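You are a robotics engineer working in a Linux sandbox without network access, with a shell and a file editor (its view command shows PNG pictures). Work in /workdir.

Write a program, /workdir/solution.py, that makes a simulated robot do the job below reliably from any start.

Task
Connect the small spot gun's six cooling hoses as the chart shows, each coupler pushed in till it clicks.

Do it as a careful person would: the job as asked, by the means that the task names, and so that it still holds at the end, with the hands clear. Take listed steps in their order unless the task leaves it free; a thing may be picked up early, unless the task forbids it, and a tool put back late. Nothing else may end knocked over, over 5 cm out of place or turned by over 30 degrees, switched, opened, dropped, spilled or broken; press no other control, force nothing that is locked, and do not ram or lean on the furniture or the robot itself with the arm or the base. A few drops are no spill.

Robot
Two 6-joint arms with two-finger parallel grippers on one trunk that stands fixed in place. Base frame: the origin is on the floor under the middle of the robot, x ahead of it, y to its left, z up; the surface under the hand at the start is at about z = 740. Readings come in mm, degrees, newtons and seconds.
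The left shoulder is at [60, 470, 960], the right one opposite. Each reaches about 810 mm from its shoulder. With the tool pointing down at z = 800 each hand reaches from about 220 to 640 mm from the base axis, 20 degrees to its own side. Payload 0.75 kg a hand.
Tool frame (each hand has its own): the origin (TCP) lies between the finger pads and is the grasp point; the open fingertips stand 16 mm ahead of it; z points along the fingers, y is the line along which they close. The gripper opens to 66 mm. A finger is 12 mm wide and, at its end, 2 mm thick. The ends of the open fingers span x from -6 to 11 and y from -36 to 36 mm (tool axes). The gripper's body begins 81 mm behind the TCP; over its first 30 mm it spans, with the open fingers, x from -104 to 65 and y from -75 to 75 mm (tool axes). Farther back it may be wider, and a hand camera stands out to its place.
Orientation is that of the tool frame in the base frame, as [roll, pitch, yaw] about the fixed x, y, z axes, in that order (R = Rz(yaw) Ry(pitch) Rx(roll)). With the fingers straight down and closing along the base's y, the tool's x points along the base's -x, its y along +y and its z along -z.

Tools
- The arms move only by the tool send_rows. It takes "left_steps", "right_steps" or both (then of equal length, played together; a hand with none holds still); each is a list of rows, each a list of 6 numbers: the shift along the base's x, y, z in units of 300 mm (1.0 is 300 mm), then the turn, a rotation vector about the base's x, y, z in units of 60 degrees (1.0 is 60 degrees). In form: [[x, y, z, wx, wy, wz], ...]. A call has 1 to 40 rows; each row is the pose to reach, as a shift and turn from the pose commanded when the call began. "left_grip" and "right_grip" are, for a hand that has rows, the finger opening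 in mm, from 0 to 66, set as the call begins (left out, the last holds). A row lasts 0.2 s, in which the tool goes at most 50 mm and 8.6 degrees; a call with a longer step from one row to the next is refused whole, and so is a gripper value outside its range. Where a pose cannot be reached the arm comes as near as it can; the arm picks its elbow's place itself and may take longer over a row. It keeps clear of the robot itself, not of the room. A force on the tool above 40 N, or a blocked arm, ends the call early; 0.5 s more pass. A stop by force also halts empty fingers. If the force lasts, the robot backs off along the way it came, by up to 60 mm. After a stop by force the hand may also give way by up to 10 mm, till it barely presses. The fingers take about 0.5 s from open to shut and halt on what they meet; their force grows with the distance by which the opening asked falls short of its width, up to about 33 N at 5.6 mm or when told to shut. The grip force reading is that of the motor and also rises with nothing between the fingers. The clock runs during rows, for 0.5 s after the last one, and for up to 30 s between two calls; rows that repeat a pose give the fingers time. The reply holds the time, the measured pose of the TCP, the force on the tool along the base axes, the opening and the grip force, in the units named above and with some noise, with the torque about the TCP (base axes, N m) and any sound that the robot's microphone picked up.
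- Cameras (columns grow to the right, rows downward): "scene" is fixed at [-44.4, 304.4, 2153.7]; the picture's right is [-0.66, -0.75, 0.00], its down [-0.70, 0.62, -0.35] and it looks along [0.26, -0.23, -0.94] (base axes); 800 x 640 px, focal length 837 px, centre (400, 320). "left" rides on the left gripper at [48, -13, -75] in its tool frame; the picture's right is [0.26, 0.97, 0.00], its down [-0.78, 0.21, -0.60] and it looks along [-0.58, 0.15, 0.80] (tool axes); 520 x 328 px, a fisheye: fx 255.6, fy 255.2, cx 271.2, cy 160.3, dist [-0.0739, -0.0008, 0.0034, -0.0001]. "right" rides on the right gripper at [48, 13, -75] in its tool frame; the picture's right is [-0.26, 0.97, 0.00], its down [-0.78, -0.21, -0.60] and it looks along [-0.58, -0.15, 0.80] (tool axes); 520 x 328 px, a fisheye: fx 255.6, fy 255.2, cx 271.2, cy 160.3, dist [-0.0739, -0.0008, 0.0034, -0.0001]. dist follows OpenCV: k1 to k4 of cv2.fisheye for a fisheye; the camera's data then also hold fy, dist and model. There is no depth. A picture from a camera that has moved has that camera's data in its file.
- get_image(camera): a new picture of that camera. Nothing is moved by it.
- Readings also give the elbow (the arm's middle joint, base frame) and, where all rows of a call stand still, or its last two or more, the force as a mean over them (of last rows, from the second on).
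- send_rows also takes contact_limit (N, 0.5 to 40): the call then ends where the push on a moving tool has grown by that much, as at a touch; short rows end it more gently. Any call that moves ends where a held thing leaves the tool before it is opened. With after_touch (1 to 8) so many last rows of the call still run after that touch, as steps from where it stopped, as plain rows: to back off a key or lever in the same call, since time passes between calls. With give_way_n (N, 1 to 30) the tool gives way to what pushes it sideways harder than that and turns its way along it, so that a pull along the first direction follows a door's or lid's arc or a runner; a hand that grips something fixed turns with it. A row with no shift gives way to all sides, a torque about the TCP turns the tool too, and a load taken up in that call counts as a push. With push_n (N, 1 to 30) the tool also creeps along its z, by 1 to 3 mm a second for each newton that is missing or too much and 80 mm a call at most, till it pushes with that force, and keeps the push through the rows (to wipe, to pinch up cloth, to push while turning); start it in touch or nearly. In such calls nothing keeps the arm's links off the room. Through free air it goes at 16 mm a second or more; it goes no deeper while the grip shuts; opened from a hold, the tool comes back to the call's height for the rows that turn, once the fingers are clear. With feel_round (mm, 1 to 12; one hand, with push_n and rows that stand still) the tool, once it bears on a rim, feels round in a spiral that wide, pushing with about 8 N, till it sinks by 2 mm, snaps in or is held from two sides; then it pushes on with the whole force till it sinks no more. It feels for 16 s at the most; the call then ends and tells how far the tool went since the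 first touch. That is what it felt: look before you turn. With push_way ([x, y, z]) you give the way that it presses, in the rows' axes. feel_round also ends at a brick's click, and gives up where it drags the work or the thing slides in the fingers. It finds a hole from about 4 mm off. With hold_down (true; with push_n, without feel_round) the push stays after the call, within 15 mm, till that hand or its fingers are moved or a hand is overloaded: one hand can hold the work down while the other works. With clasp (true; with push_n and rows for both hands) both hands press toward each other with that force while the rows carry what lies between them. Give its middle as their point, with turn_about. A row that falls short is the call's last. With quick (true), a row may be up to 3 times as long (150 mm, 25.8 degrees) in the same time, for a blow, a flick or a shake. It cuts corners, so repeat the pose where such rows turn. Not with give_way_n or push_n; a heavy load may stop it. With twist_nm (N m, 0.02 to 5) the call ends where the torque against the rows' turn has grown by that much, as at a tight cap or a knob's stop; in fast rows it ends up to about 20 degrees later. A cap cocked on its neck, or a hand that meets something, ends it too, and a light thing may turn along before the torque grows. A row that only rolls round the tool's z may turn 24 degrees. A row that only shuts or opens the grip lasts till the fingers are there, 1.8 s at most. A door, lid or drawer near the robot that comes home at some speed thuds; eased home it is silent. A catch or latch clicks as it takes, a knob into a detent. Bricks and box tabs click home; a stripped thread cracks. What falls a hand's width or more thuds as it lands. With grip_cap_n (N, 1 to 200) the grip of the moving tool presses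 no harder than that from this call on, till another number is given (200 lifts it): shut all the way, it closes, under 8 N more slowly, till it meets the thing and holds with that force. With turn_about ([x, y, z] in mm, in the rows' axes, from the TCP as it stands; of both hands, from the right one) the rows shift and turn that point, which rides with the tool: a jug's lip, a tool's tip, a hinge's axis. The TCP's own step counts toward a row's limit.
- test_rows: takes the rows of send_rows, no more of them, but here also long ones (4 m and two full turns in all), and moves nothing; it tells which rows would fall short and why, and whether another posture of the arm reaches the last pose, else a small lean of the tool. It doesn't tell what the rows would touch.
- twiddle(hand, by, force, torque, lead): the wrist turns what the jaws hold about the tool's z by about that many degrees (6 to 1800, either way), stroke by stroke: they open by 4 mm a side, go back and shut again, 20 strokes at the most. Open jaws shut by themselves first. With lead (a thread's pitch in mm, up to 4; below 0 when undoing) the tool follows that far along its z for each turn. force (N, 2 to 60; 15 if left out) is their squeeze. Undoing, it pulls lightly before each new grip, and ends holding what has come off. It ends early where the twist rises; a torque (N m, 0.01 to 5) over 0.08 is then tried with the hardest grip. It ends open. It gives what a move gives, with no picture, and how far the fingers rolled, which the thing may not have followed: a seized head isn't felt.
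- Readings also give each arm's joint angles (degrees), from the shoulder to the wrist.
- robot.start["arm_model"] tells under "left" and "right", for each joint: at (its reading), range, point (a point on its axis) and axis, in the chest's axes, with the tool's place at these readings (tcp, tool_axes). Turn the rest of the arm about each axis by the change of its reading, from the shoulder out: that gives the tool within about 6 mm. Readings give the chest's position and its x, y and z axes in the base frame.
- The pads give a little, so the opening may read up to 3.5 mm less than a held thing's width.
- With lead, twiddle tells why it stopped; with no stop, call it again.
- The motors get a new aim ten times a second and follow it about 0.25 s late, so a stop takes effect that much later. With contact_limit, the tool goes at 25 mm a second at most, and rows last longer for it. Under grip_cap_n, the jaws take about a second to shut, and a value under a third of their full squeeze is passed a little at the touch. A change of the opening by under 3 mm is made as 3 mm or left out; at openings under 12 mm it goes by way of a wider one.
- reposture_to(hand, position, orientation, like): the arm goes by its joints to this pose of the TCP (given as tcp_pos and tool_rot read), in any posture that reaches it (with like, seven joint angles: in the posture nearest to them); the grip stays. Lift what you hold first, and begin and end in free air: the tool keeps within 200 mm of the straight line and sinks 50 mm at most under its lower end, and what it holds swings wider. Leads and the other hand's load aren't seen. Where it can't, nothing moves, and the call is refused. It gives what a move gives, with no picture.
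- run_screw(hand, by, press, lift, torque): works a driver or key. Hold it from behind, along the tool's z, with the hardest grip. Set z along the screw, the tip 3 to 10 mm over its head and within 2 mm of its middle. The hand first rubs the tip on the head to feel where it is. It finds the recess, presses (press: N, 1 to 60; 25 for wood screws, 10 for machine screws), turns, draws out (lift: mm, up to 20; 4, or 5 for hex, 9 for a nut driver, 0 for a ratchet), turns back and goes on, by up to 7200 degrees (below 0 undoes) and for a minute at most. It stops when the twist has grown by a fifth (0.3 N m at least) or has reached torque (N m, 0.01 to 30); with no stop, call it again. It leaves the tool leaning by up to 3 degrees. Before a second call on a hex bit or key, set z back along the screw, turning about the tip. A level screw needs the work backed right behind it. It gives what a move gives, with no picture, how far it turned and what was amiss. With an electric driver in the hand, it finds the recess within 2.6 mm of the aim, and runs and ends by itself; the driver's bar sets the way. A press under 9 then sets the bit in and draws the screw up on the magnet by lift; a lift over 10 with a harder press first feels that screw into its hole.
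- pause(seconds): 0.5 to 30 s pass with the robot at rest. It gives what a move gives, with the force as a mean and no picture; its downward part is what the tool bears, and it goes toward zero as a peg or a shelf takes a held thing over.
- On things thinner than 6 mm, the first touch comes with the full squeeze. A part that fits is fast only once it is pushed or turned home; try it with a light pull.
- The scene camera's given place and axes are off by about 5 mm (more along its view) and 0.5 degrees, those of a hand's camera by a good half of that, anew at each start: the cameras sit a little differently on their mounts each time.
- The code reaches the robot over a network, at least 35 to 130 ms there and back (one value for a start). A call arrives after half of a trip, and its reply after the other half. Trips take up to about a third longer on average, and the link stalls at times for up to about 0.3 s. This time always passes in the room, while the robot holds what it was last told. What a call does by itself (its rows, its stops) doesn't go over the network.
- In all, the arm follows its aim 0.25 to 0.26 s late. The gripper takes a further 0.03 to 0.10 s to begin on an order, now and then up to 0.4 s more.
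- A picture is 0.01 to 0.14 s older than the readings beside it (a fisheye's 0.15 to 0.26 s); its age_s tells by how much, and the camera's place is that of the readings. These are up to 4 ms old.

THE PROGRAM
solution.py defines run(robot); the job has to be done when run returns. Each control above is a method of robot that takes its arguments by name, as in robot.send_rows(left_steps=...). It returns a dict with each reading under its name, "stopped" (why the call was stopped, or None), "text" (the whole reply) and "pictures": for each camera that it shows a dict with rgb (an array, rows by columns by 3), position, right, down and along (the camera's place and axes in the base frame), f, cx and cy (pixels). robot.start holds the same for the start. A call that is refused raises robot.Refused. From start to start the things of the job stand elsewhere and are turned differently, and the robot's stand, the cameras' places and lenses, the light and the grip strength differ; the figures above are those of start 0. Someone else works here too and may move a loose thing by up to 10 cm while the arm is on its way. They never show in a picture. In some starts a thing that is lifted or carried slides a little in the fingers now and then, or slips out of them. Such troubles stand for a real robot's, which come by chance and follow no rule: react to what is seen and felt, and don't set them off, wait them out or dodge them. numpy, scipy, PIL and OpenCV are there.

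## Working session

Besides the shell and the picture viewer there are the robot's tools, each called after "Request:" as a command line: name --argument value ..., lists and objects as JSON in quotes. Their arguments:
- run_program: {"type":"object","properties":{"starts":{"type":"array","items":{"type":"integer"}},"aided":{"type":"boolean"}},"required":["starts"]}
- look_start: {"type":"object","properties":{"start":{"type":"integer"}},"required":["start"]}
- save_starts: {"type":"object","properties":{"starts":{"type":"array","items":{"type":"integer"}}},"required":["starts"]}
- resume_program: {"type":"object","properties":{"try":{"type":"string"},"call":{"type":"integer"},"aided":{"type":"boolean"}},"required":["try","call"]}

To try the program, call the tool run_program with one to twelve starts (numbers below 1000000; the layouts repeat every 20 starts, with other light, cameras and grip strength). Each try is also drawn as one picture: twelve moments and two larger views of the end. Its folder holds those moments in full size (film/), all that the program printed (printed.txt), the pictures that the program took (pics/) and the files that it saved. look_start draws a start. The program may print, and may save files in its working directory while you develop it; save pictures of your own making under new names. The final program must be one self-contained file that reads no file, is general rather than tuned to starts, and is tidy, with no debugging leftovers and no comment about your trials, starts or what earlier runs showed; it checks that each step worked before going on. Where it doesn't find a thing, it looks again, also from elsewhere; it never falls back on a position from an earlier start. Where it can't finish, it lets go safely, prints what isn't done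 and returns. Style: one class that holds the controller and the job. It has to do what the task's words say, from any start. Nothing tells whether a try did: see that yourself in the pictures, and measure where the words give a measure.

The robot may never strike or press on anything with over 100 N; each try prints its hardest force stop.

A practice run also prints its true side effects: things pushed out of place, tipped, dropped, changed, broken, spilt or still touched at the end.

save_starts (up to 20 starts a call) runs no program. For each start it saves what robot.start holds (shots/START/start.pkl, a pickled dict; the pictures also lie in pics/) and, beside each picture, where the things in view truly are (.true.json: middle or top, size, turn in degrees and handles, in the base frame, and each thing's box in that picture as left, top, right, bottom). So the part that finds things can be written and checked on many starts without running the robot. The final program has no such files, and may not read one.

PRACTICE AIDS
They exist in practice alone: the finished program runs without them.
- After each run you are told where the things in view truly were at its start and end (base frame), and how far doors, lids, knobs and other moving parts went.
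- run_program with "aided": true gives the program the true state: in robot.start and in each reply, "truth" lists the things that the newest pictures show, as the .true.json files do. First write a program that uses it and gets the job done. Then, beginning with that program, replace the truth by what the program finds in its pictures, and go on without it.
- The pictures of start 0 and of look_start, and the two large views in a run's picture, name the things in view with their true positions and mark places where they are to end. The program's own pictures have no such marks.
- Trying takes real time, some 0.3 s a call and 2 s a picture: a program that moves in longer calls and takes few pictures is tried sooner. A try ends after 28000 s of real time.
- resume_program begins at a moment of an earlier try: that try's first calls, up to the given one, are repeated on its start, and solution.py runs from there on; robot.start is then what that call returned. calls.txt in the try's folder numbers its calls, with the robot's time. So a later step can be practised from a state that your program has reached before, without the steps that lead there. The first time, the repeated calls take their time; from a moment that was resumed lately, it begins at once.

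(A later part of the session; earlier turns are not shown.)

```bash
cd /workdir && sed -n 800,1200p main.py
```

```text
def fit_socket(pic, guess, name, plugged, coupler, doubt, reach=170):
    """Pose of a socket, seen past the held coupler (if any), and the number of edge points that bear it out."""
    edges = socket_edges(name, plugged, reach)

    def outline(T):
        shown = in_picture(pic, pixels(pic, apply(T, edges.points)))
        if coupler is not None:
            points = apply(inv(coupler) @ T, edges.points)
            shown &= coupler_surface(apply(inv(coupler), pic['position']), points, 1) == NOTHING
        return Edges(*(part[shown] for part in edges))

    T, used, support = fit(pic, guess, outline, doubt)
    DEBUG_FIT(pic, T, used, support)  #D
    return T, support.sum()


class HoseFitter:
    """Controls the arms and does the job."""

    def __init__(self, robot):
        self.robot, self.reading = robot, robot.start
        chest = np.array(robot.start['chest position'])
        self.shoulder = {hand: chest + robot.start['arm_model'][hand]['point'][1] for hand in HANDS}
        eye = np.array(robot.start['pictures']['scene']['position'])
        self.parking = {hand: parking_pose(self.shoulder[hand], eye) for hand in HANDS}
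        self.command = {hand: self.read_pose(hand) for hand in HANDS}
        self.side = {hand: np.zeros(6) for hand in HANDS}  # where each joint stands in its dead band, -1 to 1
        self.skew = {hand: pose() for hand in HANDS}  # from the tool's axes as they are read to the true ones
        self.camera_shift = {hand: np.zeros(3) for hand in HANDS}  # in the tool's frame
        self.offset = {hand: np.zeros(3) for hand in HANDS}  # from the scene camera's frame to the hand's
        self.gun_offset, self.gun_skew = {}, {}  # offset and skew as last seen at the sockets
        self.gun = self.scene = None
        self.hoses, self.plugged, self.clicked = [], [], set()
        self.snapped = False
        self.failures, self.shifts = [], 0  # since the last coupler went in
        self.rng = np.random.default_rng(0)

    # Moving

    def read_pose(self, hand):
        angles = self.reading[hand + '_tool_rot']
        return pose(self.reading[hand + '_tcp_pos'], Rot.from_euler('xyz', angles, degrees=True).as_matrix())

    def tool(self, hand):
        return self.read_pose(hand) @ self.skew[hand]

    def joints(self, hand, tool):
        return joints_at(self.shoulder[hand], tool @ inv(self.skew[hand]))

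    def sag(self, hand):
        """How far each joint's command lies ahead of the joint, friction apart."""
        lead = joints_at(self.shoulder[hand], self.command[hand]) - self.joints(hand, self.tool(hand))
        return wrap(lead) - self.side[hand] * DEAD_BAND

    def send(self, hand, poses, opening=None, **options):
        """Commands the poses as rows; tells whether they all ran."""
        if opening is not None:
            options[hand + '_grip'] = opening
        for first in range(0, len(poses), 40):
            rows, origin = poses[first:first + 40], self.command[hand]
            steps = np.hstack([(rows - origin)[:, :3, 3] / 300, rotvec(rows @ inv(origin)) / 60])
            try:
                self.reading = self.robot.send_rows(**{hand + '_steps': steps.tolist()}, **options)
            except self.robot.Refused as refusal:
                print('REFUSED', refusal)  #D
                return False
            self.command[hand] = rows[-1]
            self.snapped |= 'snap' in self.reading['text']
            DEBUG_SEND(self, hand)  #D
            if self.reading['stopped'] or 'out of reach' in self.reading['text']:
                self.command[hand], self.side[hand] = self.read_pose(hand), np.zeros(6)
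                return False
        return True

    def go(self, hand, *poses, opening=None, gain=1, stride=28):
        """Moves the tool through the poses, leading each joint across the dead band of its friction."""
        start = previous = self.joints(hand, self.tool(hand))
        side, sag, aims = self.side[hand], self.sag(hand), []
        for q in self.joints(hand, route(self.shoulder[hand], [self.tool(hand), *poses], stride)):
            side = side + (np.sign(q - previous) - side) * np.minimum(abs(q - previous) / .1, 1)
            kept = np.exp(-(abs(q - start).max() / 30) ** 2)
            aims.append(start + gain * (q - start) + kept * sag + side * DEAD_BAND)
            previous = q
        self.side[hand] = side
        return self.send(hand, tool_at(self.shoulder[hand], np.array(aims + aims[-1:] * (1 + (len(aims) > 3)))), opening)

    def grip(self, hand, opening, **options):
        self.send(hand, np.array([self.command[hand]] * 2), opening, **options)
        return self.reading[hand + '_width']

    def press(self, hand, tool, held, sag, force):
        """Aims at that pose of the tool and pushes with that force along the axis of the held coupler."""
        shoulder, coupler, q = self.shoulder[hand], tool @ inv(held), self.joints(hand, tool)
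        nudged = tool_at(shoulder, q + .01 * np.eye(6)) @ self.skew[hand] @ inv(held)
        levers = (inv(coupler) @ nudged)[:, 0, 3] / np.radians(.01) / 1000
        self.side[hand] = np.sign(force) * np.tanh((self.joints(hand, coupler @ pose(3 * EX) @ held) - q) / .1)
        goal = tool_at(shoulder, q + sag + self.side[hand] * DEAD_BAND + np.degrees(force * levers / STIFFNESS))
        return self.send(hand, np.array([*route(shoulder, [self.command[hand], goal], 48 if force else 12), goal]))

    def park(self, hand):
        """Withdraws the hand. If a hose holds it back, it goes down again, opens wider and turns out of the hose."""
        low = self.tool(hand)
        for twist in (0, 25, -25, 0):
            if self.go(hand, raised(self.tool(hand), TRAVEL_Z), self.parking[hand]):
                break
            self.go(hand, low, pose(low[:3, 3], turn(twist * EZ) @ low[:3, :3]), opening=LOOK_OPENING)

    def let_go(self, hand):
        self.grip(hand, GRASP_OPENING - 1)
        self.go(hand, self.tool(hand) @ pose(-40 * EZ), stride=15)

    # Looking

    def picture(self, camera):
        pic = self.robot.get_image(camera=camera)['pictures'][camera]
        if camera not in HANDS:
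            return carried(pic, pose())
        return carried(pic, self.tool(camera) @ pose(self.camera_shift[camera]) @ inv(self.read_pose(camera)))

    def overview(self, camera):
        """A picture of the table and the gun, by the scene camera or from a hand that is held high."""
        if camera not in HANDS:
            return self.picture(camera)
        side = np.sign(self.shoulder[camera][1])
        self.go(camera, level_pose([225, 120 * side, 1110], -15 * side) @ holding(4), opening=14)
        self.grip(camera, 14)
        pic = self.picture(camera)
        self.park(camera)
        return pic

    def true_up(self, hand, name, socket):
        """Turns the tool's axes so that a socket that the hand has seen is square with the gun; returns that socket."""
        tool = self.tool(hand)
        fix = pose(tool[:3, 3], self.gun[:3, :3] @ socket[:3, :3].T) @ pose(-tool[:3, 3])
        self.skew[hand] = self.gun_skew[hand] = inv(self.read_pose(hand)) @ fix @ tool
        self.gun_offset[hand] = (fix @ socket - socket_pose(self.gun, name))[:3, 3]
        return fix @ socket

    def locate_gun(self):
        for camera in ('scene', 'scene', *HANDS):
            gun, score = find_gun(self.overview(camera))
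            print('gun', gun[:3, 3], bearing(gun[:3, 0]), score)  #D
            if score > .4:
                self.gun = gun
                return True
        return False

    def calibrate(self, hand):
        """Finds the camera's true place by the fingertips, seen against several backgrounds, and then the gun."""
        frames = []
        for name, least_share in zip('B1A' if hand == 'left' else 'CD6', (.8, .7, .55)):
            socket = socket_pose(self.gun, name)
            for back, up, tilt in ((190, 130, 0), (160, 85, 0), (95, 110, 20), (95, 35, 20)):
                self.go(hand, socket @ pose([-back, 0, up]) @ holding(tilt), opening=66)
                self.grip(hand, 66)
                pic, tool = self.picture(hand), self.tool(hand)
                frames.append(pic['rgb'])
            edges = finger_edges(self.reading[hand + '_width'])
            silhouette = dict(pic, rgb=np.maximum.reduce(frames))
            fingers, _, support = fit(silhouette, tool, lambda T: edges, [2.5, 2.5, 3.5, .01, .01, .01])
            DEBUG_FIT(silhouette, fingers, edges, support)  #D
            print(hand, 'fingers', apply(inv(tool), fingers[:3, 3]), support.mean().round(2))  #D
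            if support.mean() < least_share:
                continue
            self.camera_shift[hand] -= apply(inv(tool), fingers[:3, 3])
            pic['position'] += (tool - fingers)[:3, 3]
            found, count = max((fit_socket(pic, guess, name, self.plugged, None, [8, 8, 7, 3, 2, 4])
                                for guess in socket @ pose(lattice((-14, 2), span(32, 16), [0]))), key=itemgetter(1))
            print(hand, 'socket', (found - socket)[:3, 3], rotvec(found), count.round())  #D
            if count > 70:
                self.true_up(hand, name, found)
                self.offset[hand] = self.gun_offset[hand]
                return True
        return False

    def trace(self):
        """The hoses in the latest overview. A free end that may be another hose's counts as unseen."""
        found = []
        for colour in CHART:
            readings = trace_hoses(self.scene, colour, self.gun, self.plugged, self.hoses)
            least, hoses = readings[0]
            for hose in hoses:
                seat, end = hose.ends
                rivals = [other for cost, others in readings if cost < least + 6 for other in others
                          if seat.socket and other.ends[0].socket == seat.socket]
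                if any(norm(other.shape[-1] - hose.shape[-1]) > 15 for other in rivals):
                    end = end._replace(score=0)
                found.append(hose._replace(ends=[seat, end]))
            DEBUG_READINGS(found, colour, readings)  #D
        return found

    def survey(self):
        """Checks the sockets and finds the hoses with the scene camera."""
        self.scene = self.overview('scene')
        blank_gun(self.scene, self.gun)
        self.plugged = [name for name in self.plugged if occupied(self.scene, self.gun, name)]
        self.clicked &= set(self.plugged)
        self.hoses = self.trace()

    def look_again(self, hand):
        """Seeks the unfinished hoses from elsewhere, with that hand's camera."""
        self.skew[hand] = self.gun_skew[hand]
        pic = self.overview(hand)
        gun, score = find_gun(pic)
        print('  lookout', hand, (gun - self.gun)[:3, 3], round(score, 2))  #D
        self.scene = carried(pic, self.gun @ inv(gun) if score > .35 else pose(-self.gun_offset[hand]))
        blank_gun(self.scene, self.gun)
        finished = [hose for hose in self.hoses if seats(hose) in map(set, PAIRS)]
        self.hoses = finished + [hose for hose in self.trace() if not any(seats(hose) & seats(f) for f in finished)]

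    # Planning

    def posture(self, hand, tools):
        """The joint angles that will bring the tool to these poses."""
        return joints_at(self.shoulder[hand], tools @ inv(self.gun_skew[hand]))

    def clearances(self, tools):
        """How clear the gripper stays of the gun with its seated couplers, and of the deck, on its way to these poses."""
        hover = hovering(tools)
        points = np.concatenate([gripper_points(tools, GRASP_OPENING), gripper_points(hover, LOOK_OPENING),
                                 gripper_points(pose(35 * EZ) @ hover, LOOK_OPENING)], -2)
        seats = [((-55, 0), (SOCKET_Y[name] - 8, SOCKET_Y[name] + 8), (-8, 8)) for name in self.plugged]
        return (box_distance(apply(inv(self.gun), points), GUN_BOXES + seats).min(-1),
                box_distance(abs(points + np.mean(list(self.offset.values()), 0)), DECK_BOXES).min(-1))

    def pick_costs(self, tools, crowd):
        """What it costs each hand to come down to these poses."""
        gun, deck = self.clearances(tools)
        costs = excess(12, gun) + 10 * excess(2, gun) + .6 * excess(10, deck) + 10 * excess(0, deck)
        fingers = gripper_points(tools, GRASP_OPENING - 3)[..., :45, :]
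        gaps = crowd.query(fingers, distance_upper_bound=10)[0].reshape(costs.shape + (5, 9)).min(-1)
        costs = costs + np.minimum(excess(9, gaps) / 6, 1) @ [16, 7, 3, 3, 3]
        high = raised(hovering(tools), TRAVEL_Z)
        costs = np.stack([costs + np.maximum(strain(self.posture(hand, tools)), strain(self.posture(hand, high)))
                          for hand in HANDS], -1)
        return costs + self.misgivings(tools[..., :2, 3] + FINGER_TIP[2] * tools[..., :2, 2])

    def misgivings(self, places):
        """What it costs each hand to try again where a plan has failed."""
        costs = np.zeros(places.shape[:-1] + (len(HANDS),))
        for hand, place in self.failures:
            costs[norm(places - place[:2], axis=-1) < 24] += [22 if other == hand else 12 for other in HANDS]
        return costs

    def grip_costs(self, grips):
        """Upright grips are preferred; after failures, chance varies the choice."""
        tilts, leans, _ = np.transpose(grips)
        return .1 * abs(tilts - 20) + .01 * leans ** 2 + self.rng.random(len(grips)) * 4 * min(len(self.failures), 3)

    def approach(self, name, roll):
        """Poses of a coupler above and before its socket, and pressed home."""
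        places = [[-TIP - 24, 0, CARRY_Z - SOCKET_Z], [-TIP - 24, 0, 14], [SEATED + 8, 0, 0]]
        return socket_pose(self.gun, name) @ pose(places) @ rolled(roll)

    def arrival(self, hand, name, tilt):
        """Cost and roll of a hand's best way to work at a socket; rolling toward its shoulder lengthens its reach."""
        outward = 1 if hand == 'left' else -1
        hemmed = any(SOCKET_Y[other] - SOCKET_Y[name] == 36 * outward for other in self.plugged)
        rolls = np.array([0, 8, 16] + [24] * (not hemmed)) * -outward
        q = self.posture(hand, np.array([self.approach(name, roll) for roll in rolls]) @ holding(tilt))
        costs = strain(q).max(1) + .3 * excess(52, q[:, -1, 2]) + (.3 if hemmed else .12) * abs(rolls)
        return costs.min(), rolls[costs.argmin()]

    def plug_costs(self, couplers, yaws, name, grips, crowd):
        """What it costs to plug lying couplers into a socket, by coupler, grip and hand; yaws are their windings."""
        tools = taking(couplers, grips)
        coiled = np.stack([abs(tool_yaw(self.shoulder[hand], tools) - yaws[..., None]) > 180 for hand in HANDS], -1)
        arrivals = [[self.arrival(hand, name, grip[0])[0] for hand in HANDS] for grip in grips]
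        return self.pick_costs(tools, crowd) + 45 * coiled + self.grip_costs(grips)[:, None] + arrivals

    def outlook(self, shapes, seat, name, crowd):
        """How hard the last end of each foreseen shape will be to plug, allowing for errors of foresight."""
        errors = np.array([[14, 14, 10], [-14, 14, -10], [14, -14, -10], [-14, -14, 10]])
        yaws = winding(shapes, seat, name)[:, None] + errors[:, 2]
        couplers = level_pose(shapes[:, None, -1] + errors * [1, 1, 0], yaws)
        costs = self.plug_costs(couplers, yaws, name, [(20, lean, 0) for lean in (0, -18, 18)], crowd)
        return 25 * np.log1p(costs.min((2, 3)) / 25).mean(1)

    def overhang(self, shapes, margin):
        """How far these shapes come within that margin of the table's edges, or of the end of the room on the right."""
        x, y, _ = np.moveaxis(apply(inv(self.gun), shapes), -1, 0)
        return sum(excess(margin, room.min(-1)) for room in (x - TABLE_EDGE_X, TABLE_EDGE_Y - y, y - ROOM_END_Y))

    def hangs(self, hose):
        """Whether a hose's last end has gone over an edge."""
        return self.overhang(hose.shape[-5:], 0) > 5 + 20 * bool(hose.ends[1].score)

    def burial(self, shapes, pairs, allowed):
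        """By how much more than is allowed each point lies within the loops between these pairs of sockets."""
        points = apply(inv(self.gun), shapes)
        return reduce(np.maximum, (loop_depth(pair, points) - allowed for pair in pairs), 0 * points[..., 0])

    def disorder(self, shapes, error=0):
        """Cost of shapes, foreseen with that error, that near an edge, are sharply bent, or end among finished loops."""
        finished = [pair for pair in PAIRS if set(pair) <= set(self.plugged)]
        risk = .3 * self.overhang(shapes, 20 + error) + 3 * self.overhang(shapes[:, [0, -1]], 12 + error)
        return (np.minimum(risk, 150) + 15 * excess((np.radians(np.diff(link_yaws(shapes))) ** 2).sum(1), 1)
                + .6 * np.minimum(self.burial(shapes[:, -1], finished, -15), 70))

    def grasp(self, hand, hose, thing, on_hose, grip, crowd, height=CARRY_Z):
        """How to take a thing, draw it clear of the gun and of a hose that covers its tip, and lift it."""
        covered = not on_hose and crowd.query(apply(thing, [18 * EX, TIP * EX]))[0].min() < 9
        x, back = apply(inv(self.gun), thing[:3, 3])[0], pose(-35 * covered * EX)
        leaning = thing @ rolled(grip[1])
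        way_out = [leaning @ pose(10 * EZ), pose(-excess(x, -45) * EX + 12 * EZ) @ leaning @ back,
                   raised(pose(-excess(x, -70) * EX) @ thing @ back, height)]
        return Grasp(hand, hose.colour, leaning, on_hose, holding(*grip, on_hose), np.array(way_out), None)

    def sequel(self, hose, name, crowd):
        """What it costs later on to begin a loose hose with its last end in that socket.

        That should leave the other end easy to plug, and should rather pull the hose than push it into a heap.
        """
        (other, end), yaw = hose.ends, winding(hose.shape, None, name)
        out = self.grasp(None, hose, end.pose, False, PLUG_GRIPS[0], crowd).way_out[-1]
        places = [end.pose, out, *socket_pose(self.gun, name) @ pose([(SEATED - 38) * EX, SEATED * EX])]
        ways = np.array([[[*T[:2, 3], spin]] for T, spin in zip(places, (0, 0, -yaw, -yaw))])
        shapes = dragged(hose, [LINKS], ways, False)[:, ::-1]
        return (min(self.outlook(shapes, name, PARTNER[name], crowd)[0], 25) + self.disorder(shapes)[0]
                + .5 * excess(290, norm((places[-1] - other.pose)[:2, 3])) + 25 * (not other.score))

    def plug_plans(self, hose, name, crowd):
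        """Plans that plug a hose's last end into that socket, the cheapest first."""
        other, end = hose.ends
        costs = self.plug_costs(end.pose, np.array(winding(hose.shape, other.socket, name)), name, PLUG_GRIPS, crowd)
        costs += 150 * excess(.6, end.score) + 4 * excess(hose.doubt, 22)
        for g, h in zip(*ranked(costs)):
            grasp = self.grasp(HANDS[h], hose, end.pose, False, PLUG_GRIPS[g], crowd)
            yield Plan(costs[g, h], grasp, name, self.arrival(HANDS[h], name, PLUG_GRIPS[g][0])[1])

    def moving_costs(self, tools, goals, turns, crowd):
        """What it costs each hand to go on from these poses of the tool and to lay down at the goals, after these turns."""
        spins = np.stack([tool_yaw(self.shoulder[hand], goals) - tool_yaw(self.shoulder[hand], tools) for hand in HANDS], -1)
        return .5 * self.pick_costs(goals, crowd) + 200 * (abs(spins - turns[..., None]) > 90)

    def clearing_plans(self, hose, others, crowd):
        """Plans that draw a loose hose's last end toward the robot, out of the way of the loops to come."""
        other, end = hose.ends
        spots = apply(self.gun, lattice(np.arange(-240, -180, 10), np.arange(-510, 301, 15), [LYING_Z - SOCKET_Z]))
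        side, away = np.sign((end.pose - other.pose)[1, 3]), spots - other.pose[:3, 3]
        pulls = norm(away, axis=1) * np.sign(side * away[:, 1]) - HOSE_LENGTH - 2 * STUB
        spots, away, pulls = (values[abs(pulls - 70) < 85] for values in (spots, away, pulls))
        if not len(spots):
            return
        yaws = (bearing(away) + 90 * side) / 2
        turns = wrap(yaws - bearing(end.pose[:3, 0]))[:, None]
        ways = np.array([np.tile(end.pose[:3, 3] * [1, 1, 0], (len(spots), 1)), np.hstack([spots[:, :2], turns])])
        shapes = dragged(hose, [LINKS] * len(spots), ways, True)
        before, after = (self.burial(line, PAIRS, 15).mean(-1) for line in (hose.shape, shapes))
        beside = sum((KDTree(resample(near.shape, 100)).query(shapes)[0] < 14).sum(1) * (1 + (near.colour == hose.colour))
                     for near in others)
        results = 1.5 * after + 200 * (after > .85 * before) + .5 * beside + .05 * abs(pulls - 15) + self.disorder(shapes)
        tools = taking(end.pose, SHIFT_GRIPS)
        goals = level_pose(spots, yaws)[:, None] @ [holding(tilt, 0, flip) for tilt, _, flip in SHIFT_GRIPS]
        costs = (self.pick_costs(tools, crowd) + self.grip_costs(SHIFT_GRIPS)[:, None] + 150 * excess(.6, end.score)
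                 + 2 * self.moving_costs(tools, goals, turns, crowd) + results[:, None, None])
        for i, g, h in zip(*ranked(costs)):
            grasp = self.grasp(HANDS[h], hose, end.pose, False, SHIFT_GRIPS[g], crowd)
            yield Plan(costs[i, g, h], grasp, None, level_pose(spots[i], yaws[i]))

    def handholds(self, hose, crowd):
        """Where a hose can be taken: its nodes, their poses, the tool's poses by grip, and the costs by grip and hand."""
        end = hose.ends[1]
        things = np.array([*level_pose(hose.shape[2:-2], bearing(hose.shape[3:-1] - hose.shape[1:-3])), end.pose])
        tools = np.array([*taking(things[:-1], SHIFT_GRIPS, True), taking(end.pose, SHIFT_GRIPS)])
        unsure = 200 * ((self.overhang(things[:, None, :3, 3], 0) > 3) | (things[:, 2, 3] > LYING_Z + 2))
        unsure[-1] += 60 * (end.score < .4)
        costs = self.pick_costs(tools, crowd) + self.grip_costs(SHIFT_GRIPS)[:, None] + unsure[:, None, None]
        return np.r_[2:LINKS - 1, LINKS], things, tools, costs

    def shift_plans(self, hose, name, crowd, trials=1200):
        """Plans that take a hose somewhere and lay it so that its last end can be plugged, the cheapest first.

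        Held between its ends, it is dragged low, so that they don't spring away.
        """
        seat, end = hose.ends[0].socket, hose.ends[1]
        nodes, things, tools, picks = self.handholds(hose, crowd)
        odds = np.exp((picks.min() - picks) / 8 + (picks.min(1, keepdims=True) - picks) / 3)
        odds[-1] *= 4
        p, g, h = np.unravel_index(self.rng.choice(odds.size, trials, p=odds.ravel() / odds.sum()), odds.shape)

        start, moves, on_hose = things[p, :3, 3], self.rng.normal(size=(trials, 3)) * [70, 80, 30], nodes[p] < LINKS
        goal, root = start + moves * [1, 1, 0], hose.shape[0]
        moves[:, 2] += wrap(bearing(goal - root) - bearing(start - root)) * (1 + bool(seat))
        goals = level_pose(goal, bearing(things[p, :3, 0]) + moves[:, 2])
        laying = goals @ np.array([holding(tilt, 0, flip) for tilt, _, flip in SHIFT_GRIPS])[g]
        heights = np.where(on_hose, DRAG_Z, CARRY_Z)
        paths = np.linspace(start, goal, 8) * [1, 1, 0] + heights[:, None] * EZ
        taut = excess(norm(goal - root, axis=1), nodes[p] * HOSE_LENGTH / LINKS) * bool(seat)
        costs = (picks[p, g, h] + self.moving_costs(tools[p, g], laying, moves[:, 2], crowd)[np.arange(trials), h]
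                 + 2 * taut + 40 * (crowd.query(paths)[0].min(0) < 14) + .03 * norm(moves, axis=1))

        good = np.argsort(costs)[:trials // 2]
        start, near_gun = start[good] * [1, 1, 0], excess(apply(inv(self.gun), start[good])[:, :1], -70)
        shapes = dragged(hose, nodes[p[good]], np.array([start, start - near_gun * EX, start + moves[good]]), True)
        moved = norm(shapes[:, -1] - hose.shape[-1], axis=1)
        costs = (costs[good] + self.outlook(shapes, seat, name, crowd) + self.disorder(shapes, 35 * on_hose[good])
                 + .02 * moved + excess(50, moved) * (.3 + 2 * excess(.6, end.score)))
        for i, cost in zip(good[np.argsort(costs)], np.sort(costs)[:20]):
```

```bash
cd /workdir && sed -n 1200,1590p main.py; cat debug_tail.py
```

```text
        for i, cost in zip(good[np.argsort(costs)], np.sort(costs)[:20]):
            grasp = self.grasp(HANDS[h[i]], hose, things[p[i]], on_hose[i], SHIFT_GRIPS[g[i]], crowd, heights[i])
            yield Plan(cost, grasp, None, goals[i])

    def extraction(self, hand, hose):
        """Cost and grasp of pulling out a hose's first end and lifting it."""
        end = hose.ends[0]
        cost, roll = self.arrival(hand, end.socket, 20)
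        way_out = self.approach(end.socket, roll)[1::-1]
        grasp = Grasp(hand, hose.colour, end.pose @ rolled(roll), False, holding(20), way_out, end.socket)
        return cost + self.misgivings(end.pose[:2, 3])[HANDS.index(hand)], grasp

    def unplug_plans(self, hose, crowd):
        """Plans that pull out a hose's first end and lay it down.

        It is laid so far off that a free second end is drawn along, or to its own side of a seated one, where it
        won't spring away.
        """
        end, other = hose.ends
        spots = apply(self.gun, lattice(np.arange(-230, -100, 40), np.arange(-480, 301, 30), [LYING_Z - SOCKET_Z]))
        away, side = (spots - other.pose[:3, 3])[:, :2], np.sign((end.pose - other.pose)[1, 3])
        if other.socket:
            goals, misses = level_pose(spots, 70 * side), 2 * norm(away - (-125, 295 * side), axis=1)
        else:
            goals, misses = level_pose(spots, bearing(away).clip(-50, 50)), abs(norm(away, axis=1) - 1.25 * HOSE_LENGTH)
        layings = self.pick_costs(goals @ holding(20), crowd) + .15 * misses[:, None] + 8 * self.rng.random((len(spots), 2))
        efforts, grasps = zip(*(self.extraction(hand, hose) for hand in HANDS))
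        costs = .5 * layings + efforts + 20 * bool(other.score)
        for g, h in zip(*ranked(costs)):
            yield Plan(costs[g, h], grasps[h], None, goals[g])

    def hoist_plans(self, hose, crowd):
        """Plans that bring a seated hose back from the table's edge.

        It is pulled out, raised till it hangs from the hand, and laid along the table from that hand's side.
        """
        spots, sides = lattice((-185, -170), np.arange(-260, 61, 20), [LYING_Z - SOCKET_Z]), np.array([1, -1])
        goals = self.gun @ level_pose(np.repeat(spots[:, None], 2, 1), -99 * sides)
        far_ends = (goals @ pose(-(HOSE_LENGTH + 2 * STUB) * EX))[..., None, :3, 3]
        efforts, grasps = zip(*(self.extraction(hand, hose) for hand in HANDS))
        costs = .5 * self.pick_costs(goals @ holding(20), crowd).diagonal(0, 1, 2) + self.overhang(far_ends, 90) + efforts
        top = socket_pose(self.gun, hose.ends[0].socket) @ pose([-70, 0, 390], axes_along(0, 45))
        for g, h in zip(*ranked(costs, 40)):
            arc = [goals[g, h] @ pose([-back, 0, up], axes_along(0, pitch))
                   for back, up, pitch in ((420, 490, 30), (150, 370, 25), (0, CARRY_Z - LYING_Z, 0))]
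            grasp = grasps[h]._replace(way_out=np.array([*grasps[h].way_out, top, *arc]))
            yield Plan(costs[g, h], grasp, None, goals[g, h])

    def feasible(self, plan):
        grasp = plan.grasp
        tool = grasp.thing @ grasp.held
        onward = self.approach(plan.socket, plan.goal) if plan.socket else [raised(plan.goal, grasp.way_out[-1, 2, 3]), plan.goal]
        way = [self.parking[grasp.hand], raised(hovering(tool), TRAVEL_Z), hovering(tool), tool,
               *np.concatenate([grasp.way_out, onward]) @ grasp.held]
        q = self.posture(grasp.hand, route(self.shoulder[grasp.hand], way))
        on_table = np.array([tool] * (not grasp.seat) + way[-1:] * (not plan.socket))
        return (((JOINT_RANGE[0] < q) & (q < JOINT_RANGE[1])).all() and abs(np.diff(q, axis=0)).max() < 40
                and np.min(self.clearances(on_table)) > 0)

    def loose_choices(self, hose, others, crowd):
        """What can be done with a hose that sits in no socket.

        Hoses on top and near the gun go first. No loop should be made over a loose hose: that one is cleared away.
        A hose that hangs over an edge is plugged at once, as it might fall if it were laid down.
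        """
        loose = [other for other in others if not other.ends[1].socket]
        burden = 45 * sum(covers(self.scene, other, hose) for other in loose)
        delay = np.interp(-apply(inv(self.gun), hose.shape)[:, 0], (0, 45, 130, 300), (0, 100, 170, 205)).mean() + burden
        hanging = self.hangs(hose) or self.hangs(reverse(hose))
        for way in (hose, reverse(hose)):
            for pair in CHART[hose.colour]:
                if not set(pair) & set(self.plugged):
                    name = pair[int(way.shape[-1, 1] < way.shape[0, 1])]
                    harm = sum(min(15 * self.burial(other.shape, [pair], 30).max(), 400) for other in loose)
                    fixed = self.sequel(way, name, crowd) + (0 if hanging else delay + harm)
                    yield fixed, self.plug_plans(way, name, crowd)
                    if not hanging:
                        yield fixed + 45 + 8 * self.shifts, self.shift_plans(way, name, crowd)
            if self.overhang(way.shape[-1:], 14) and not hanging:
                name = CHART[hose.colour][1][int(way.shape[-1, 1] < way.shape[0, 1])]
                yield -160 + 40 * (self.shifts + len(self.failures)), self.shift_plans(way, name, crowd)
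            if self.burial(way.shape[-8:], self.missing(), 48).any() and not hanging:
                yield 260 + burden + 15 * self.shifts, self.clearing_plans(way, others, crowd)

    def choices(self, hose):
        """What can be done with a hose, as pairs of a fixed cost and plans that are only made when they are asked for.

        A mistake is undone first. Next comes a hose that is half done; it is taken out again if it makes no headway.
        """
        others = [other for other in self.hoses if other is not hose]
        crowd, (seat, last) = crowd_of(others), (end.socket for end in hose.ends)
        undoing = self.hoist_plans if not last and self.overhang(hose.shape, 12) > 0 else self.unplug_plans
        faulty = [way for way in (hose, reverse(hose))
                  if way.ends[0].socket and (astray(way, self.plugged) or way.ends[0].socket not in self.clicked)]
        if faulty:
            yield from ((-300, undoing(way, crowd)) for way in faulty)
        elif not seat:
            yield from self.loose_choices(hose, others, crowd)
        elif not last and self.hangs(hose):
            yield -100, undoing(hose, crowd)
        elif not last:
            yield -100, self.plug_plans(hose, PARTNER[seat], crowd)
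            yield -80 + 8 * self.shifts, self.shift_plans(hose, PARTNER[seat], crowd)
            yield 30 - 12 * (self.shifts + len(self.failures)), undoing(hose, crowd)
        elif hose.doubt > 28 and any(COLOUR[pair[0]] == hose.colour for pair in self.missing()):
            yield 1500 - hose.doubt, self.unplug_plans(hose, crowd)

    def best_plan(self):
        best = None
        for fixed, plans in sorted((choice for hose in self.hoses for choice in self.choices(hose)), key=itemgetter(0)):
            if best is None or fixed < best.cost:
                plan = next(filter(self.feasible, plans), None)
                DEBUG_OPTION(self, fixed, plans, plan)  #D
                if plan and (best is None or fixed + plan.cost < best.cost):
                    best = plan._replace(cost=fixed + plan.cost)
        return best

    def missing(self):
        """The chart's pairs of sockets that no hose is seen to join with both couplers clicked in."""
        joined = [seats(hose) & self.clicked for hose in self.hoses]
        return [pair for pair in PAIRS if set(pair) not in joined]

    # Handling

    def take(self, hand, tool, on_hose):
        """Comes down on a thing, narrowing the fingers so that they slip in beside it; tells how far it fell short."""
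        for height, opening in ((7, None), (2, 14 if on_hose else 21), (0, None), (0, None)):
            free = self.go(hand, tool @ pose(-height * EZ), opening=opening, stride=10)
            miss = apply(inv(tool), self.tool(hand)[:3, 3])
            print('   at', miss, self.reading[hand + '_ft_force'])  #D
            if not free or not height and miss[2] > -1.2 or self.reading[hand + '_ft_force'][2] > 18:
                break
        return -miss[2]

    def make_room(self, hand, tool, aside):
        """Pushes a coupler each way with the open fingers and comes down again; tells how far they still fall short."""
        for shift in (10, -10, 0):
            lifted = self.tool(hand) @ pose(-2 * EZ)
            self.go(hand, lifted, raised(pose(1.2 * shift * aside) @ tool, lifted[2, 3]), stride=6)
            short = self.take(hand, pose(shift * aside) @ tool, False)
            print('   room', shift, aside, round(short, 1))  #D
            if short < 4:
                break
        return short

    def spot(self, grasp):
        """Goes over the thing till it lies between the fingers, and finds it with the hand's camera: its pose, or None."""
        hand, centre, axes = grasp.hand, grasp.thing[:3, 3], grasp.thing[:3, :3]
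        self.skew[hand], offset = pose(rotation=turn(rotvec(self.gun_skew[hand]) * EZ)), self.offset[hand]
        for height in (TRAVEL_Z, 0):
            hover = hovering(pose(offset) @ grasp.thing @ grasp.held)
            if not self.go(hand, raised(hover, height), hover, opening=LOOK_OPENING):
                return None
            pic = self.picture(hand)
            offset, match = register(self.scene, pic, centre, self.offset[hand])
            print('  aside', apply(inv(self.tool(hand)), centre + offset)[1].round(1), round(match, 2))  #D
            if abs(apply(inv(self.tool(hand)), centre + offset)[1]) < 9:
                break
        doubt = [.1, 3, 3, .01, 1, 8] if grasp.on_hose else [4, 3, 5, .01, 3, 5]
        thing, share = seek_thing(pic, pose(centre + offset, axes), grasp.colour, grasp.on_hose, doubt)
        clear = np.min(self.clearances(np.array([pose(centre, thing[:3, :3]) @ grasp.held]))) > -5
        print('  hover: reg', offset, round(match, 2), 'fit', thing[:3, 3] - centre, rotvec(inv(grasp.thing) @ thing), 'clear' if clear else 'TIGHT', round(share, 2))  #D
        return thing if share > .35 and match + .3 * share > .57 and clear else None

    def pick(self, grasp, firmly):
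        """Takes hold of a lying thing and lifts it; tells whether it is held."""
        hand, on_hose, thing = grasp.hand, grasp.on_hose, self.spot(grasp)
        if thing is None:
            return False
        self.go(hand, thing @ grasp.held @ pose(-20 * EZ), opening=GRASP_OPENING, stride=15)
        doubt = [.1, 2, 3, .01, 1, 4] if on_hose else [2, 2, 3, .01, 2, 3]
        pic = self.picture(hand)
        thing, share = (seek_thing if on_hose else fit_thing)(pic, thing, grasp.colour, on_hose, doubt)
        print('  near: fit', (thing - grasp.thing)[:3, 3], rotvec(inv(grasp.thing) @ thing), round(share, 2))  #D
        if share < .35:
            return False
        surprise = (thing - grasp.thing)[:3, 3] - self.offset[hand]
        self.offset[hand] = self.offset[hand] + surprise / 2 * (surprise[2] < 10)
        deeper = np.clip(surprise[2] - 8, 0, 5) * on_hose
        short = self.take(hand, thing @ grasp.held @ pose(deeper * EZ), on_hose)
        if 4 < short < 13 and not on_hose and not self.overhang(grasp.thing[None, :3, 3], 30):
            short = self.make_room(hand, thing @ grasp.held, roomier_side(pic, thing))
        if short > 4 and firmly:
            return False
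        self.grip(hand, 0, grip_cap_n=15 if on_hose else 200)
        print('  width', self.reading[hand + '_width'], self.reading[hand + '_finger_force'])  #D
        if self.holds(grasp):
            shift = pose((self.tool(hand) - grasp.thing @ grasp.held)[:3, 3])
            self.go(hand, *shift @ grasp.way_out @ grasp.held, stride=15)
        return self.holds(grasp)

    def holds(self, grasp):
        low, high = (3.5, 8.5) if grasp.on_hose else (12.5, 18.5)
        return low < self.reading[grasp.hand + '_width'] < high

    def lay_down(self, grasp, goal):
        """Lowers the held thing at the goal. If it can't get there, it goes down a little nearer the gun than it is."""
        hand, goal = grasp.hand, pose(self.offset[grasp.hand] + 6 * EZ) @ goal
        for height, stride, tries in ((grasp.way_out[-1, 2, 3], 20, 1), (goal[2, 3] + 12, 15, 4), (0, 8, 1)):
            for _ in range(tries):
                if self.go(hand, raised(goal, height) @ grasp.held, stride=stride):
                    break
                goal[:2, 3] = (self.tool(hand) @ inv(grasp.held))[:2, 3] + (15, 0)

    def sight(self, grasp, name, held, doubt):
        """The tool's pose in the held coupler's frame, or None if coupler or socket aren't seen as they should be."""
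        hand = grasp.hand
        pic, tool = self.picture(hand), self.tool(hand)
        play = np.array([3, 1, 3, .01, 5, 2]) * min(doubt / 3, 1)
        coupler, share = fit_thing(pic, tool @ inv(held), grasp.colour, False, play)
        socket, count = fit_socket(pic, self.socket(hand, name), name, self.plugged, coupler, [doubt] * 3 + [doubt / 4] * 3)
        slip = grasp.held @ inv(tool) @ coupler
        print('  sight: slip', slip[:3, 3], rotvec(slip), round(share, 2), 'socket', (socket - socket_pose(self.gun, name))[:3, 3], rotvec(socket), round(count), 'tip', apply(inv(socket) @ coupler, TIP * EX))  #D
        firm = self.holds(grasp) and abs(slip[0, 3]) < 6 and abs(slip[2, 3]) < 5 and norm(rotvec(slip)) < 14
        if not firm or share < .35 or count < 25:
            return None
        self.true_up(hand, name, socket)
        return inv(coupler) @ tool

    def socket(self, hand, name):
        """A socket's pose as this hand finds it."""
        return pose(self.gun_offset[hand]) @ socket_pose(self.gun, name)

    def aim(self, hand, name, held, tip):
        """The tool's pose that lines the coupler up with the socket, its tip at that place of the socket's frame."""
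        socket, axes = self.socket(hand, name), (self.tool(hand) @ inv(held))[:3, :3]
        lined_up = turn(np.degrees(np.cross(axes[:, 0], socket[:3, 0]))) @ axes
        return pose(apply(socket, tip - TIP * EX), lined_up) @ held

    def tip(self, hand, name, held):
        """Where the held coupler's tip is in the socket's frame."""
        return apply(inv(self.socket(hand, name)) @ self.tool(hand) @ inv(held), TIP * EX)

    def push_in(self, hand, name, held, aside=(0, 0, 0)):
        """Feeds the coupler into the bore in small steps, then pushes till it clicks; tells how deep its tip is."""
        tip = partial(self.tip, hand, name, held)

        def ahead(step):
            return self.aim(hand, name, held, (tip()[0] + step) * EX + aside)

        for _ in range(12):
            if tip()[0] < 0:
                self.go(hand, ahead(3), gain=.85)
                print('   tip', tip(), self.reading[hand + '_ft_force'])  #D
        sag = self.sag(hand)
        for force, least_depth in PUSHES:
            if self.snapped or not least_depth < tip()[0] < 24:
                break
            if not self.press(hand, ahead(2.5), held, sag, force):
                sag = np.zeros(6)
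            print('   press', force, tip(), self.reading[hand + '_ft_force'], 'STOP' * bool(self.reading['stopped']), 'SNAP' * self.snapped)  #D
        self.press(hand, self.tool(hand), held, sag, 0)
        return tip()[0]

    def take_seated(self, grasp, name, roll):
        """Takes hold of a coupler that sits in a socket; tells whether one is seen there."""
        hand = grasp.hand
        guess = self.socket(hand, name) @ pose((SEATED - 2) * EX) @ rolled(roll)
        self.go(hand, guess @ grasp.held @ pose(-30 * EZ), stride=12)
        coupler, share = fit_thing(self.picture(hand), guess, grasp.colour, False, [4, 3, 3, .01, 3, 3])
        print('  lodged', (inv(guess) @ coupler)[:3, 3], round(share, 2))  #D
        if share > .35:
            self.take(hand, coupler @ grasp.held, False)
            self.grip(hand, 0, grip_cap_n=200)
            print('  width', self.reading[hand + '_width'], self.reading[hand + '_finger_force'])  #D
        return share > .35

    def push_home(self, grasp, name, roll):
        """Takes fresh holds of a coupler that sticks in its socket and pushes again; tells whether it is still there."""
        grasp = grasp._replace(held=holding(20))
        for _ in range(3):
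            self.let_go(grasp.hand)
            if not self.take_seated(grasp, name, roll):
                return False
            held = self.sight(grasp, name, grasp.held, 3)
            if held is not None:
                self.push_in(grasp.hand, name, held)
            if self.snapped:
                break
        return True

    def unplug(self, grasp):
        """Pulls a coupler out of its socket and lifts it; tells whether it is held."""
        hand, name, roll = grasp.hand, grasp.seat, rotvec(inv(self.gun) @ grasp.thing)[0]
        self.skew[hand] = self.gun_skew[hand]
        hover = hovering(pose(self.gun_offset[hand]) @ grasp.thing @ grasp.held)
        if not self.go(hand, raised(hover, TRAVEL_Z), hover, opening=GRASP_OPENING):
            return False
        guess = self.socket(hand, name)
        socket, count = fit_socket(self.picture(hand), guess, name, self.plugged, None, [6, 6, 6, 1.5, 1.5, 1.5])
        print('  seat', (socket - guess)[:3, 3], rotvec(socket), round(count))  #D
        if count < 25:
            return False
        self.true_up(hand, name, socket)
        if not (self.take_seated(grasp, name, roll) and self.holds(grasp)):
            return False
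        held = grasp.held
        sag, start = self.sag(hand), self.tip(hand, name, held)[0]
        for force in PULLS:
            if not self.press(hand, self.aim(hand, name, held, (self.tip(hand, name, held)[0] - 2.5) * EX), held, sag, -force):
                sag = np.zeros(6)
            print('   pull', force, self.tip(hand, name, held), self.reading[hand + '_ft_force'], self.reading[hand + '_width'], 'STOP' * bool(self.reading['stopped']))  #D
            if self.tip(hand, name, held)[0] < start - 12:
                break
        self.press(hand, self.tool(hand), held, sag, 0)
        if not self.holds(grasp) or self.tip(hand, name, held)[0] > start - 10:
            return False
        self.clicked.discard(name)
        self.go(hand, self.aim(hand, name, held, -14 * EX), *pose(self.gun_offset[hand]) @ grasp.way_out @ grasp.held,
                stride=15)
        return self.holds(grasp)

    def plug(self, grasp, name, roll):
        """Carries the held coupler to its socket and pushes it in; tells whether it sits there."""
        hand, self.snapped = grasp.hand, False
        self.skew[hand] = self.gun_skew[hand]
        self.go(hand, *pose(self.gun_offset[hand]) @ self.approach(name, roll)[:2] @ grasp.held, stride=20)
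        held = self.sight(grasp, name, grasp.held, 6) if self.holds(grasp) else None
        for aside in ([0, 0, 0], [0, 0, 0], [0, 0, 0], [0, 0, 1.2], [0, 1.2, 0], [0, -1.2, 0], [0, 0, -1.2]):
            if held is None:
                break
            for gap in (19, 14):
                self.go(hand, self.aim(hand, name, held, -gap * EX), stride=12)
            held = self.sight(grasp, name, held, 2)
            if held is not None:
                depth = self.push_in(hand, name, held, aside)
                if self.snapped or depth > 8:
                    return self.snapped or self.push_home(grasp, name, roll)
                for gap in (8, 24):
                    self.go(hand, self.aim(hand, name, held, -gap * EX), stride=6)
                held = self.sight(grasp, name, held, 4)
        return False

    def carry_out(self, plan):
        """Tells whether the plan worked."""
        grasp, name = plan.grasp, plan.socket
        if not (self.unplug(grasp) if grasp.seat else self.pick(grasp, firmly=bool(name))):
            return False
        if not name:
            self.lay_down(grasp, plan.goal)
            self.shifts, self.failures = (0, []) if grasp.seat else (self.shifts + 1, self.failures)
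            return True
        if self.plug(grasp, name, plan.goal):
            self.plugged.append(name)
            self.clicked |= {name} if self.snapped else set()
            self.shifts, self.failures = 0, []
            return True
        if self.holds(grasp):
            self.go(grasp.hand, self.approach(name, plan.goal)[0] @ grasp.held, grasp.way_out[-1] @ grasp.held)
            self.lay_down(grasp, pose(-12 * EZ) @ grasp.way_out[1])
        return False

    def run(self):
        for hand in HANDS:
            self.park(hand)
        if not self.locate_gun():
            print('Nothing is connected: the gun was not found.')
            return
        for hand in HANDS:
            ready = self.calibrate(hand)
            self.park(hand)
            if not ready:
                print(f'Nothing is connected: the {hand} hand did not see the sockets.')
                return
        self.survey()
        lookouts, idle = itertools.cycle(HANDS), 0
        for _ in range(100):
            if not self.missing() or idle > 5:
                break
            plan = self.best_plan()
            DEBUG_PLAN(self, plan)  #D
            if plan:
                if not self.carry_out(plan):
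                    self.failures.append((plan.grasp.hand, plan.grasp.thing[:3, 3]))
                    print('  FAILED')  #D
                self.let_go(plan.grasp.hand)
                self.park(plan.grasp.hand)
            self.survey()
            idle = 0 if plan else idle + 1
            if idle % 3:
                self.look_again(next(lookouts))
        left = ', '.join('-'.join(sorted(pair)) for pair in self.missing())
        print('Not connected: ' + left if left else 'All six hoses are connected.')


def run(robot):
    HoseFitter(robot).run()


# ---- development only
LOOKS = ()
import time as _time, pickle as _pickle, os as _os, builtins as _b
np.set_printoptions(precision=1, suppress=True, linewidth=220)
_D = dict(n=0, log=[], t0=_time.time(), cycle=0, ims=[], limit=LIMIT, stdout=False)
def print(*a):
    if _D['stdout'] or str(a[0]).startswith(('Not', 'All')): _b.print(*a)
    with open('dbg.txt', 'a') as f: _b.print(*a, file=f)
def DEBUG_FIT(pic, T, edges, support):
    if 'dbg' not in pic:
        pic['dbg'] = cv2.resize(pic['rgb'][..., ::-1], None, fx=2, fy=2, interpolation=cv2.INTER_CUBIC)
        _D['n'] += 1; pic['dbgn'] = _D['n']
    for p, g in zip(pixels(pic, apply(T, edges.points)), support):
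        if abs(p).max() < 3000: cv2.circle(pic['dbg'], tuple((p * 2 + .5).round().astype(int).tolist()), 1, (0, 255, 0) if g > .3 else (255, 0, 255), -1)
    cv2.imwrite('f%02d_%03d.jpg' % (_D['cycle'], pic['dbgn']), pic['dbg'])
def DEBUG_SEND(s, hand):
    r = s.reading
    _D['log'].append((_D['cycle'], hand, s.command[hand], s.side[hand], {k: v for k, v in r.items() if k not in ('pictures', 'truth')}))
    odd = [l for l in r['text'].split('\n') if not l.startswith(('left_', 'right_', 'left j', 'right j', 'chest', 't:', 'stops so', 'heard: snap', 'Waits')) and l.strip()]
    if odd: print('   !!', r['t'], hand, [l[-75:] if 'reach' in l else l[:85] for l in odd])
def DEBUG_READINGS(found, colour, readings):
    print(' ', colour, [round(c + 100 * sum(len(seats(h)) for h in readings[0][1])) for c, _ in readings[:4]], [[e.socket or (tuple(e.pose[:2, 3].round().astype(int).tolist()), round(float(e.score), 2)) for e in h.ends] + [round(h.doubt)] for h in found if h.colour == colour])
def DEBUG_TRACE(ends, options):
    if _D.get('trace'):
        print('   ends', [(k, e.socket or (*e.pose[:2, 3].round().astype(int).tolist(), round(bearing(e.pose[:3, 0])), round(float(e.score), 2))) for k, e in enumerate(ends)])
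        print('   opts', [(round(c), *j) for c, j, _ in options[:12]])
def _desc(plan):
    if not plan: return 'none'
    g = plan.grasp
    return '%.0f %s %s (%.0f,%.0f) yaw %.0f %s tilt %.0f lean %.0f %s-> %s %s' % (plan.cost, g.hand, g.colour, *g.thing[:2, 3], bearing(g.thing[:3, 0]), 'hose' if g.on_hose else 'end', np.degrees(np.arccos(min(-g.held[2, 2], 1))), np.degrees(np.arcsin(g.thing[2, 1])), 'flip ' * int(g.held[1, 1] < 0), plan.socket or (g.seat or '') + '~', plan.goal if plan.socket else '(%.0f,%.0f) yaw %.0f' % (*plan.goal[:2, 3], bearing(plan.goal[:3, 0])))
def DEBUG_OPTION(s, delay, plans, plan):
    if not plan: return print('    option %.0f' % delay, plans.__name__, 'none')
    hose = plans.gi_frame.f_locals['hose']
    print('    option %.0f' % delay, plans.__name__[:5], hose.shape[-1, :2].round(), _desc(plan))
    if plan: _D[id(plan.grasp)] = hose, plan.grasp
def _foresee(s, plan):
    hose = _D[id(plan.grasp)][0]; g = plan.grasp; k = norm(hose.shape - g.thing[:3, 3], axis=1).argmin(); yaw = bearing(g.thing[:3, 0])
    if plan.socket:
        spin = -winding(hose.shape, hose.ends[0].socket, plan.socket); P = socket_pose(s.gun, plan.socket)
        w = [(g.thing, 0), (g.way_out[-1], 0), (P @ pose(-53 * EX), spin), (P @ pose(-15 * EX), spin)]
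    else: w = [(g.thing, 0), (g.way_out[-1], 0), (plan.goal, wrap(bearing(plan.goal[:3, 0]) - yaw))]
    return dragged(hose, [k], np.array([[[*T[:2, 3], a]] for T, a in w]), not plan.socket)[0]
def _top(s, plan):
    S = .8; x1 = s.gun[0, 3] + 70; y1 = s.gun[1, 3] + 420; p = s.scene; c = p['position']
    xs = x1 - np.arange(int(420 * S)) / S; ys = y1 - np.arange(int(1000 * S)) / S
    o = sample(p['rgb'], pixels(p, lattice(xs, ys, [LYING_Z]))).reshape(len(xs), len(ys), 3)[..., ::-1].copy()
    def uv(P):
        P = np.atleast_2d(P); P = c + (P - c) * ((LYING_Z - c[2]) / (P[:, 2] - c[2]))[:, None]
        return np.column_stack([(y1 - P[:, 1]) * S, (x1 - P[:, 0]) * S])
    for k, h in enumerate(s.hoses):
        col = [(0, 255, 255), (0, 255, 0), (255, 255, 255)][k % 3]
        cv2.polylines(o, [(uv(h.shape) * 16).astype(np.int32)], False, col, 1, cv2.LINE_AA, 4)
        for e in h.ends: cv2.circle(o, tuple(uv(e.pose[:3, 3])[0].astype(int).tolist()), 10 if e.score else 15, col if e.score else (0, 0, 0), 1, cv2.LINE_AA)
    lab = '%d' % (_D['cycle'] + 1)
    if plan:
        a = uv(plan.grasp.thing[:3, 3])[0].astype(int).tolist()
        b = uv((socket_pose(s.gun, plan.socket) if plan.socket else plan.goal)[:3, 3])[0].astype(int).tolist()
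        cv2.arrowedLine(o, a, b, (255, 0, 255), 1, cv2.LINE_AA, tipLength=.05); lab += ' %s %s' % (plan.grasp.hand, plan.socket)
        for q in uv(_foresee(s, plan)): cv2.circle(o, tuple(q.astype(int).tolist()), 2, (255, 0, 255), -1)
    cv2.putText(o, lab, (3, 330), 0, .6, (0, 255, 255), 2)
    cv2.imwrite('top%02d.jpg' % (_D['cycle'] + 1), o)
    state = {k: v for k, v in s.__dict__.items() if k not in ('robot', 'reading', 'scene', 'hoses', 'picture', '_n') and not callable(v)}
    _pickle.dump(dict(log=_D['log']), open('log.pkl', 'wb'))
    _pickle.dump(dict(state=state, t=s.reading['t'], hoses=[(h.colour, h.shape, [tuple(e) for e in h.ends], h.doubt) for h in s.hoses], pic={k: v for k, v in p.items() if isinstance(k, str) and k not in ('maps', 'rgb', 'dbg')}, png=cv2.imencode('.png', p['rgb'])[1]), open('state%02d.pkl' % (_D['cycle'] + 1), 'wb'))
def _lookouts(s):
    for hand in HANDS:
        s.skew[hand] = s.gun_skew[hand]; p = s.overview(hand)
        _pickle.dump(dict(pic=p, gun=s.gun, gun_offset=s.gun_offset, plugged=list(s.plugged), hoses=[(h.colour, h.shape, [tuple(e) for e in h.ends], h.doubt) for h in s.hoses]), open('look%02d_%s.pkl' % (_D['cycle'] + 1, hand), 'wb'))
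def DEBUG_PLAN(s, plan):
    if _D['cycle'] in LOOKS: _lookouts(s)
    _top(s, plan); _D['cycle'] += 1
    print('== %d t=%.0f real=%.0f' % (_D['cycle'], s.reading['t'], _time.time() - _D['t0']), _desc(plan))
    if _D['cycle'] > _D['limit']: raise _Done
class _Done(Exception): pass
_D['force'] = FORCED; _D['now'] = None
_missing, _choices = HoseFitter.missing, HoseFitter.choices
def _forced_missing(s):
    m = _missing(s)
    if not m and _D['force']:
        print('  COMPLETE'); _D['force'] -= 1; _D['now'] = str(np.random.default_rng().choice(s.plugged)); return ['xx']
    return m
def _forced_choices(s, hose):
    for way in (hose, reverse(hose)):
        if _D['now'] and way.ends[0].socket == _D['now']:
            _D['now'] = None
            yield -500, s.unplug_plans(way, crowd_of([h for h in s.hoses if h is not hose]))
    if not (hose.ends[0].socket and hose.ends[1].socket) or _missing(s): yield from _choices(s, hose)
HoseFitter.missing, HoseFitter.choices = _forced_missing, _forced_choices
_go = HoseFitter.go
def _filmed_go(s, hand, *poses, **kw):
    if len(poses) < 6: return _go(s, hand, *poses, **kw)
    for k, T in enumerate(poses):
        ok = _go(s, hand, T, **kw); print('   way', s.tool(hand)[:3, 3], s.reading[hand + '_ft_force'], s.reading[hand + '_width'], ok)
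        if k > 2: cv2.imwrite('way%02d_%d.jpg' % (_D['cycle'], k), s.picture('scene')['rgb'][150:520, 150:620, ::-1])
        if not ok: break
    return ok
_RESUME = RESUMED
if _RESUME: HoseFitter.go = _filmed_go
def run(robot):
    if _RESUME:
        import base64, zlib
        S = _pickle.loads(zlib.decompress(base64.b64decode(_RESUME))); s = HoseFitter.__new__(HoseFitter); s.__dict__.update(S['state']); s.robot, s.reading = robot, robot.start
        s.hoses = [Hose(h[0], h[1], [End(*e) for e in h[2]], h[3]) for h in S['hoses']]; s.park = lambda hand: s.__dict__.pop('park') and 0 if hand == 'right' and s.__dict__.get('_n') else s.__dict__.update(_n=hand == 'right' or s.__dict__.get('_n'))
        s.parking = S['state'].get('parking') or {h: parking_pose(s.shoulder[h], np.array([100, 0, 2000])) for h in HANDS}
        s.locate_gun = lambda: True; s.calibrate = lambda hand: True; s.shifts = 0; s.failures = []
    else: s = HoseFitter(robot)
    try: s.run(); _top(s, None)
    except _Done: _b.print('cycle limit')
```

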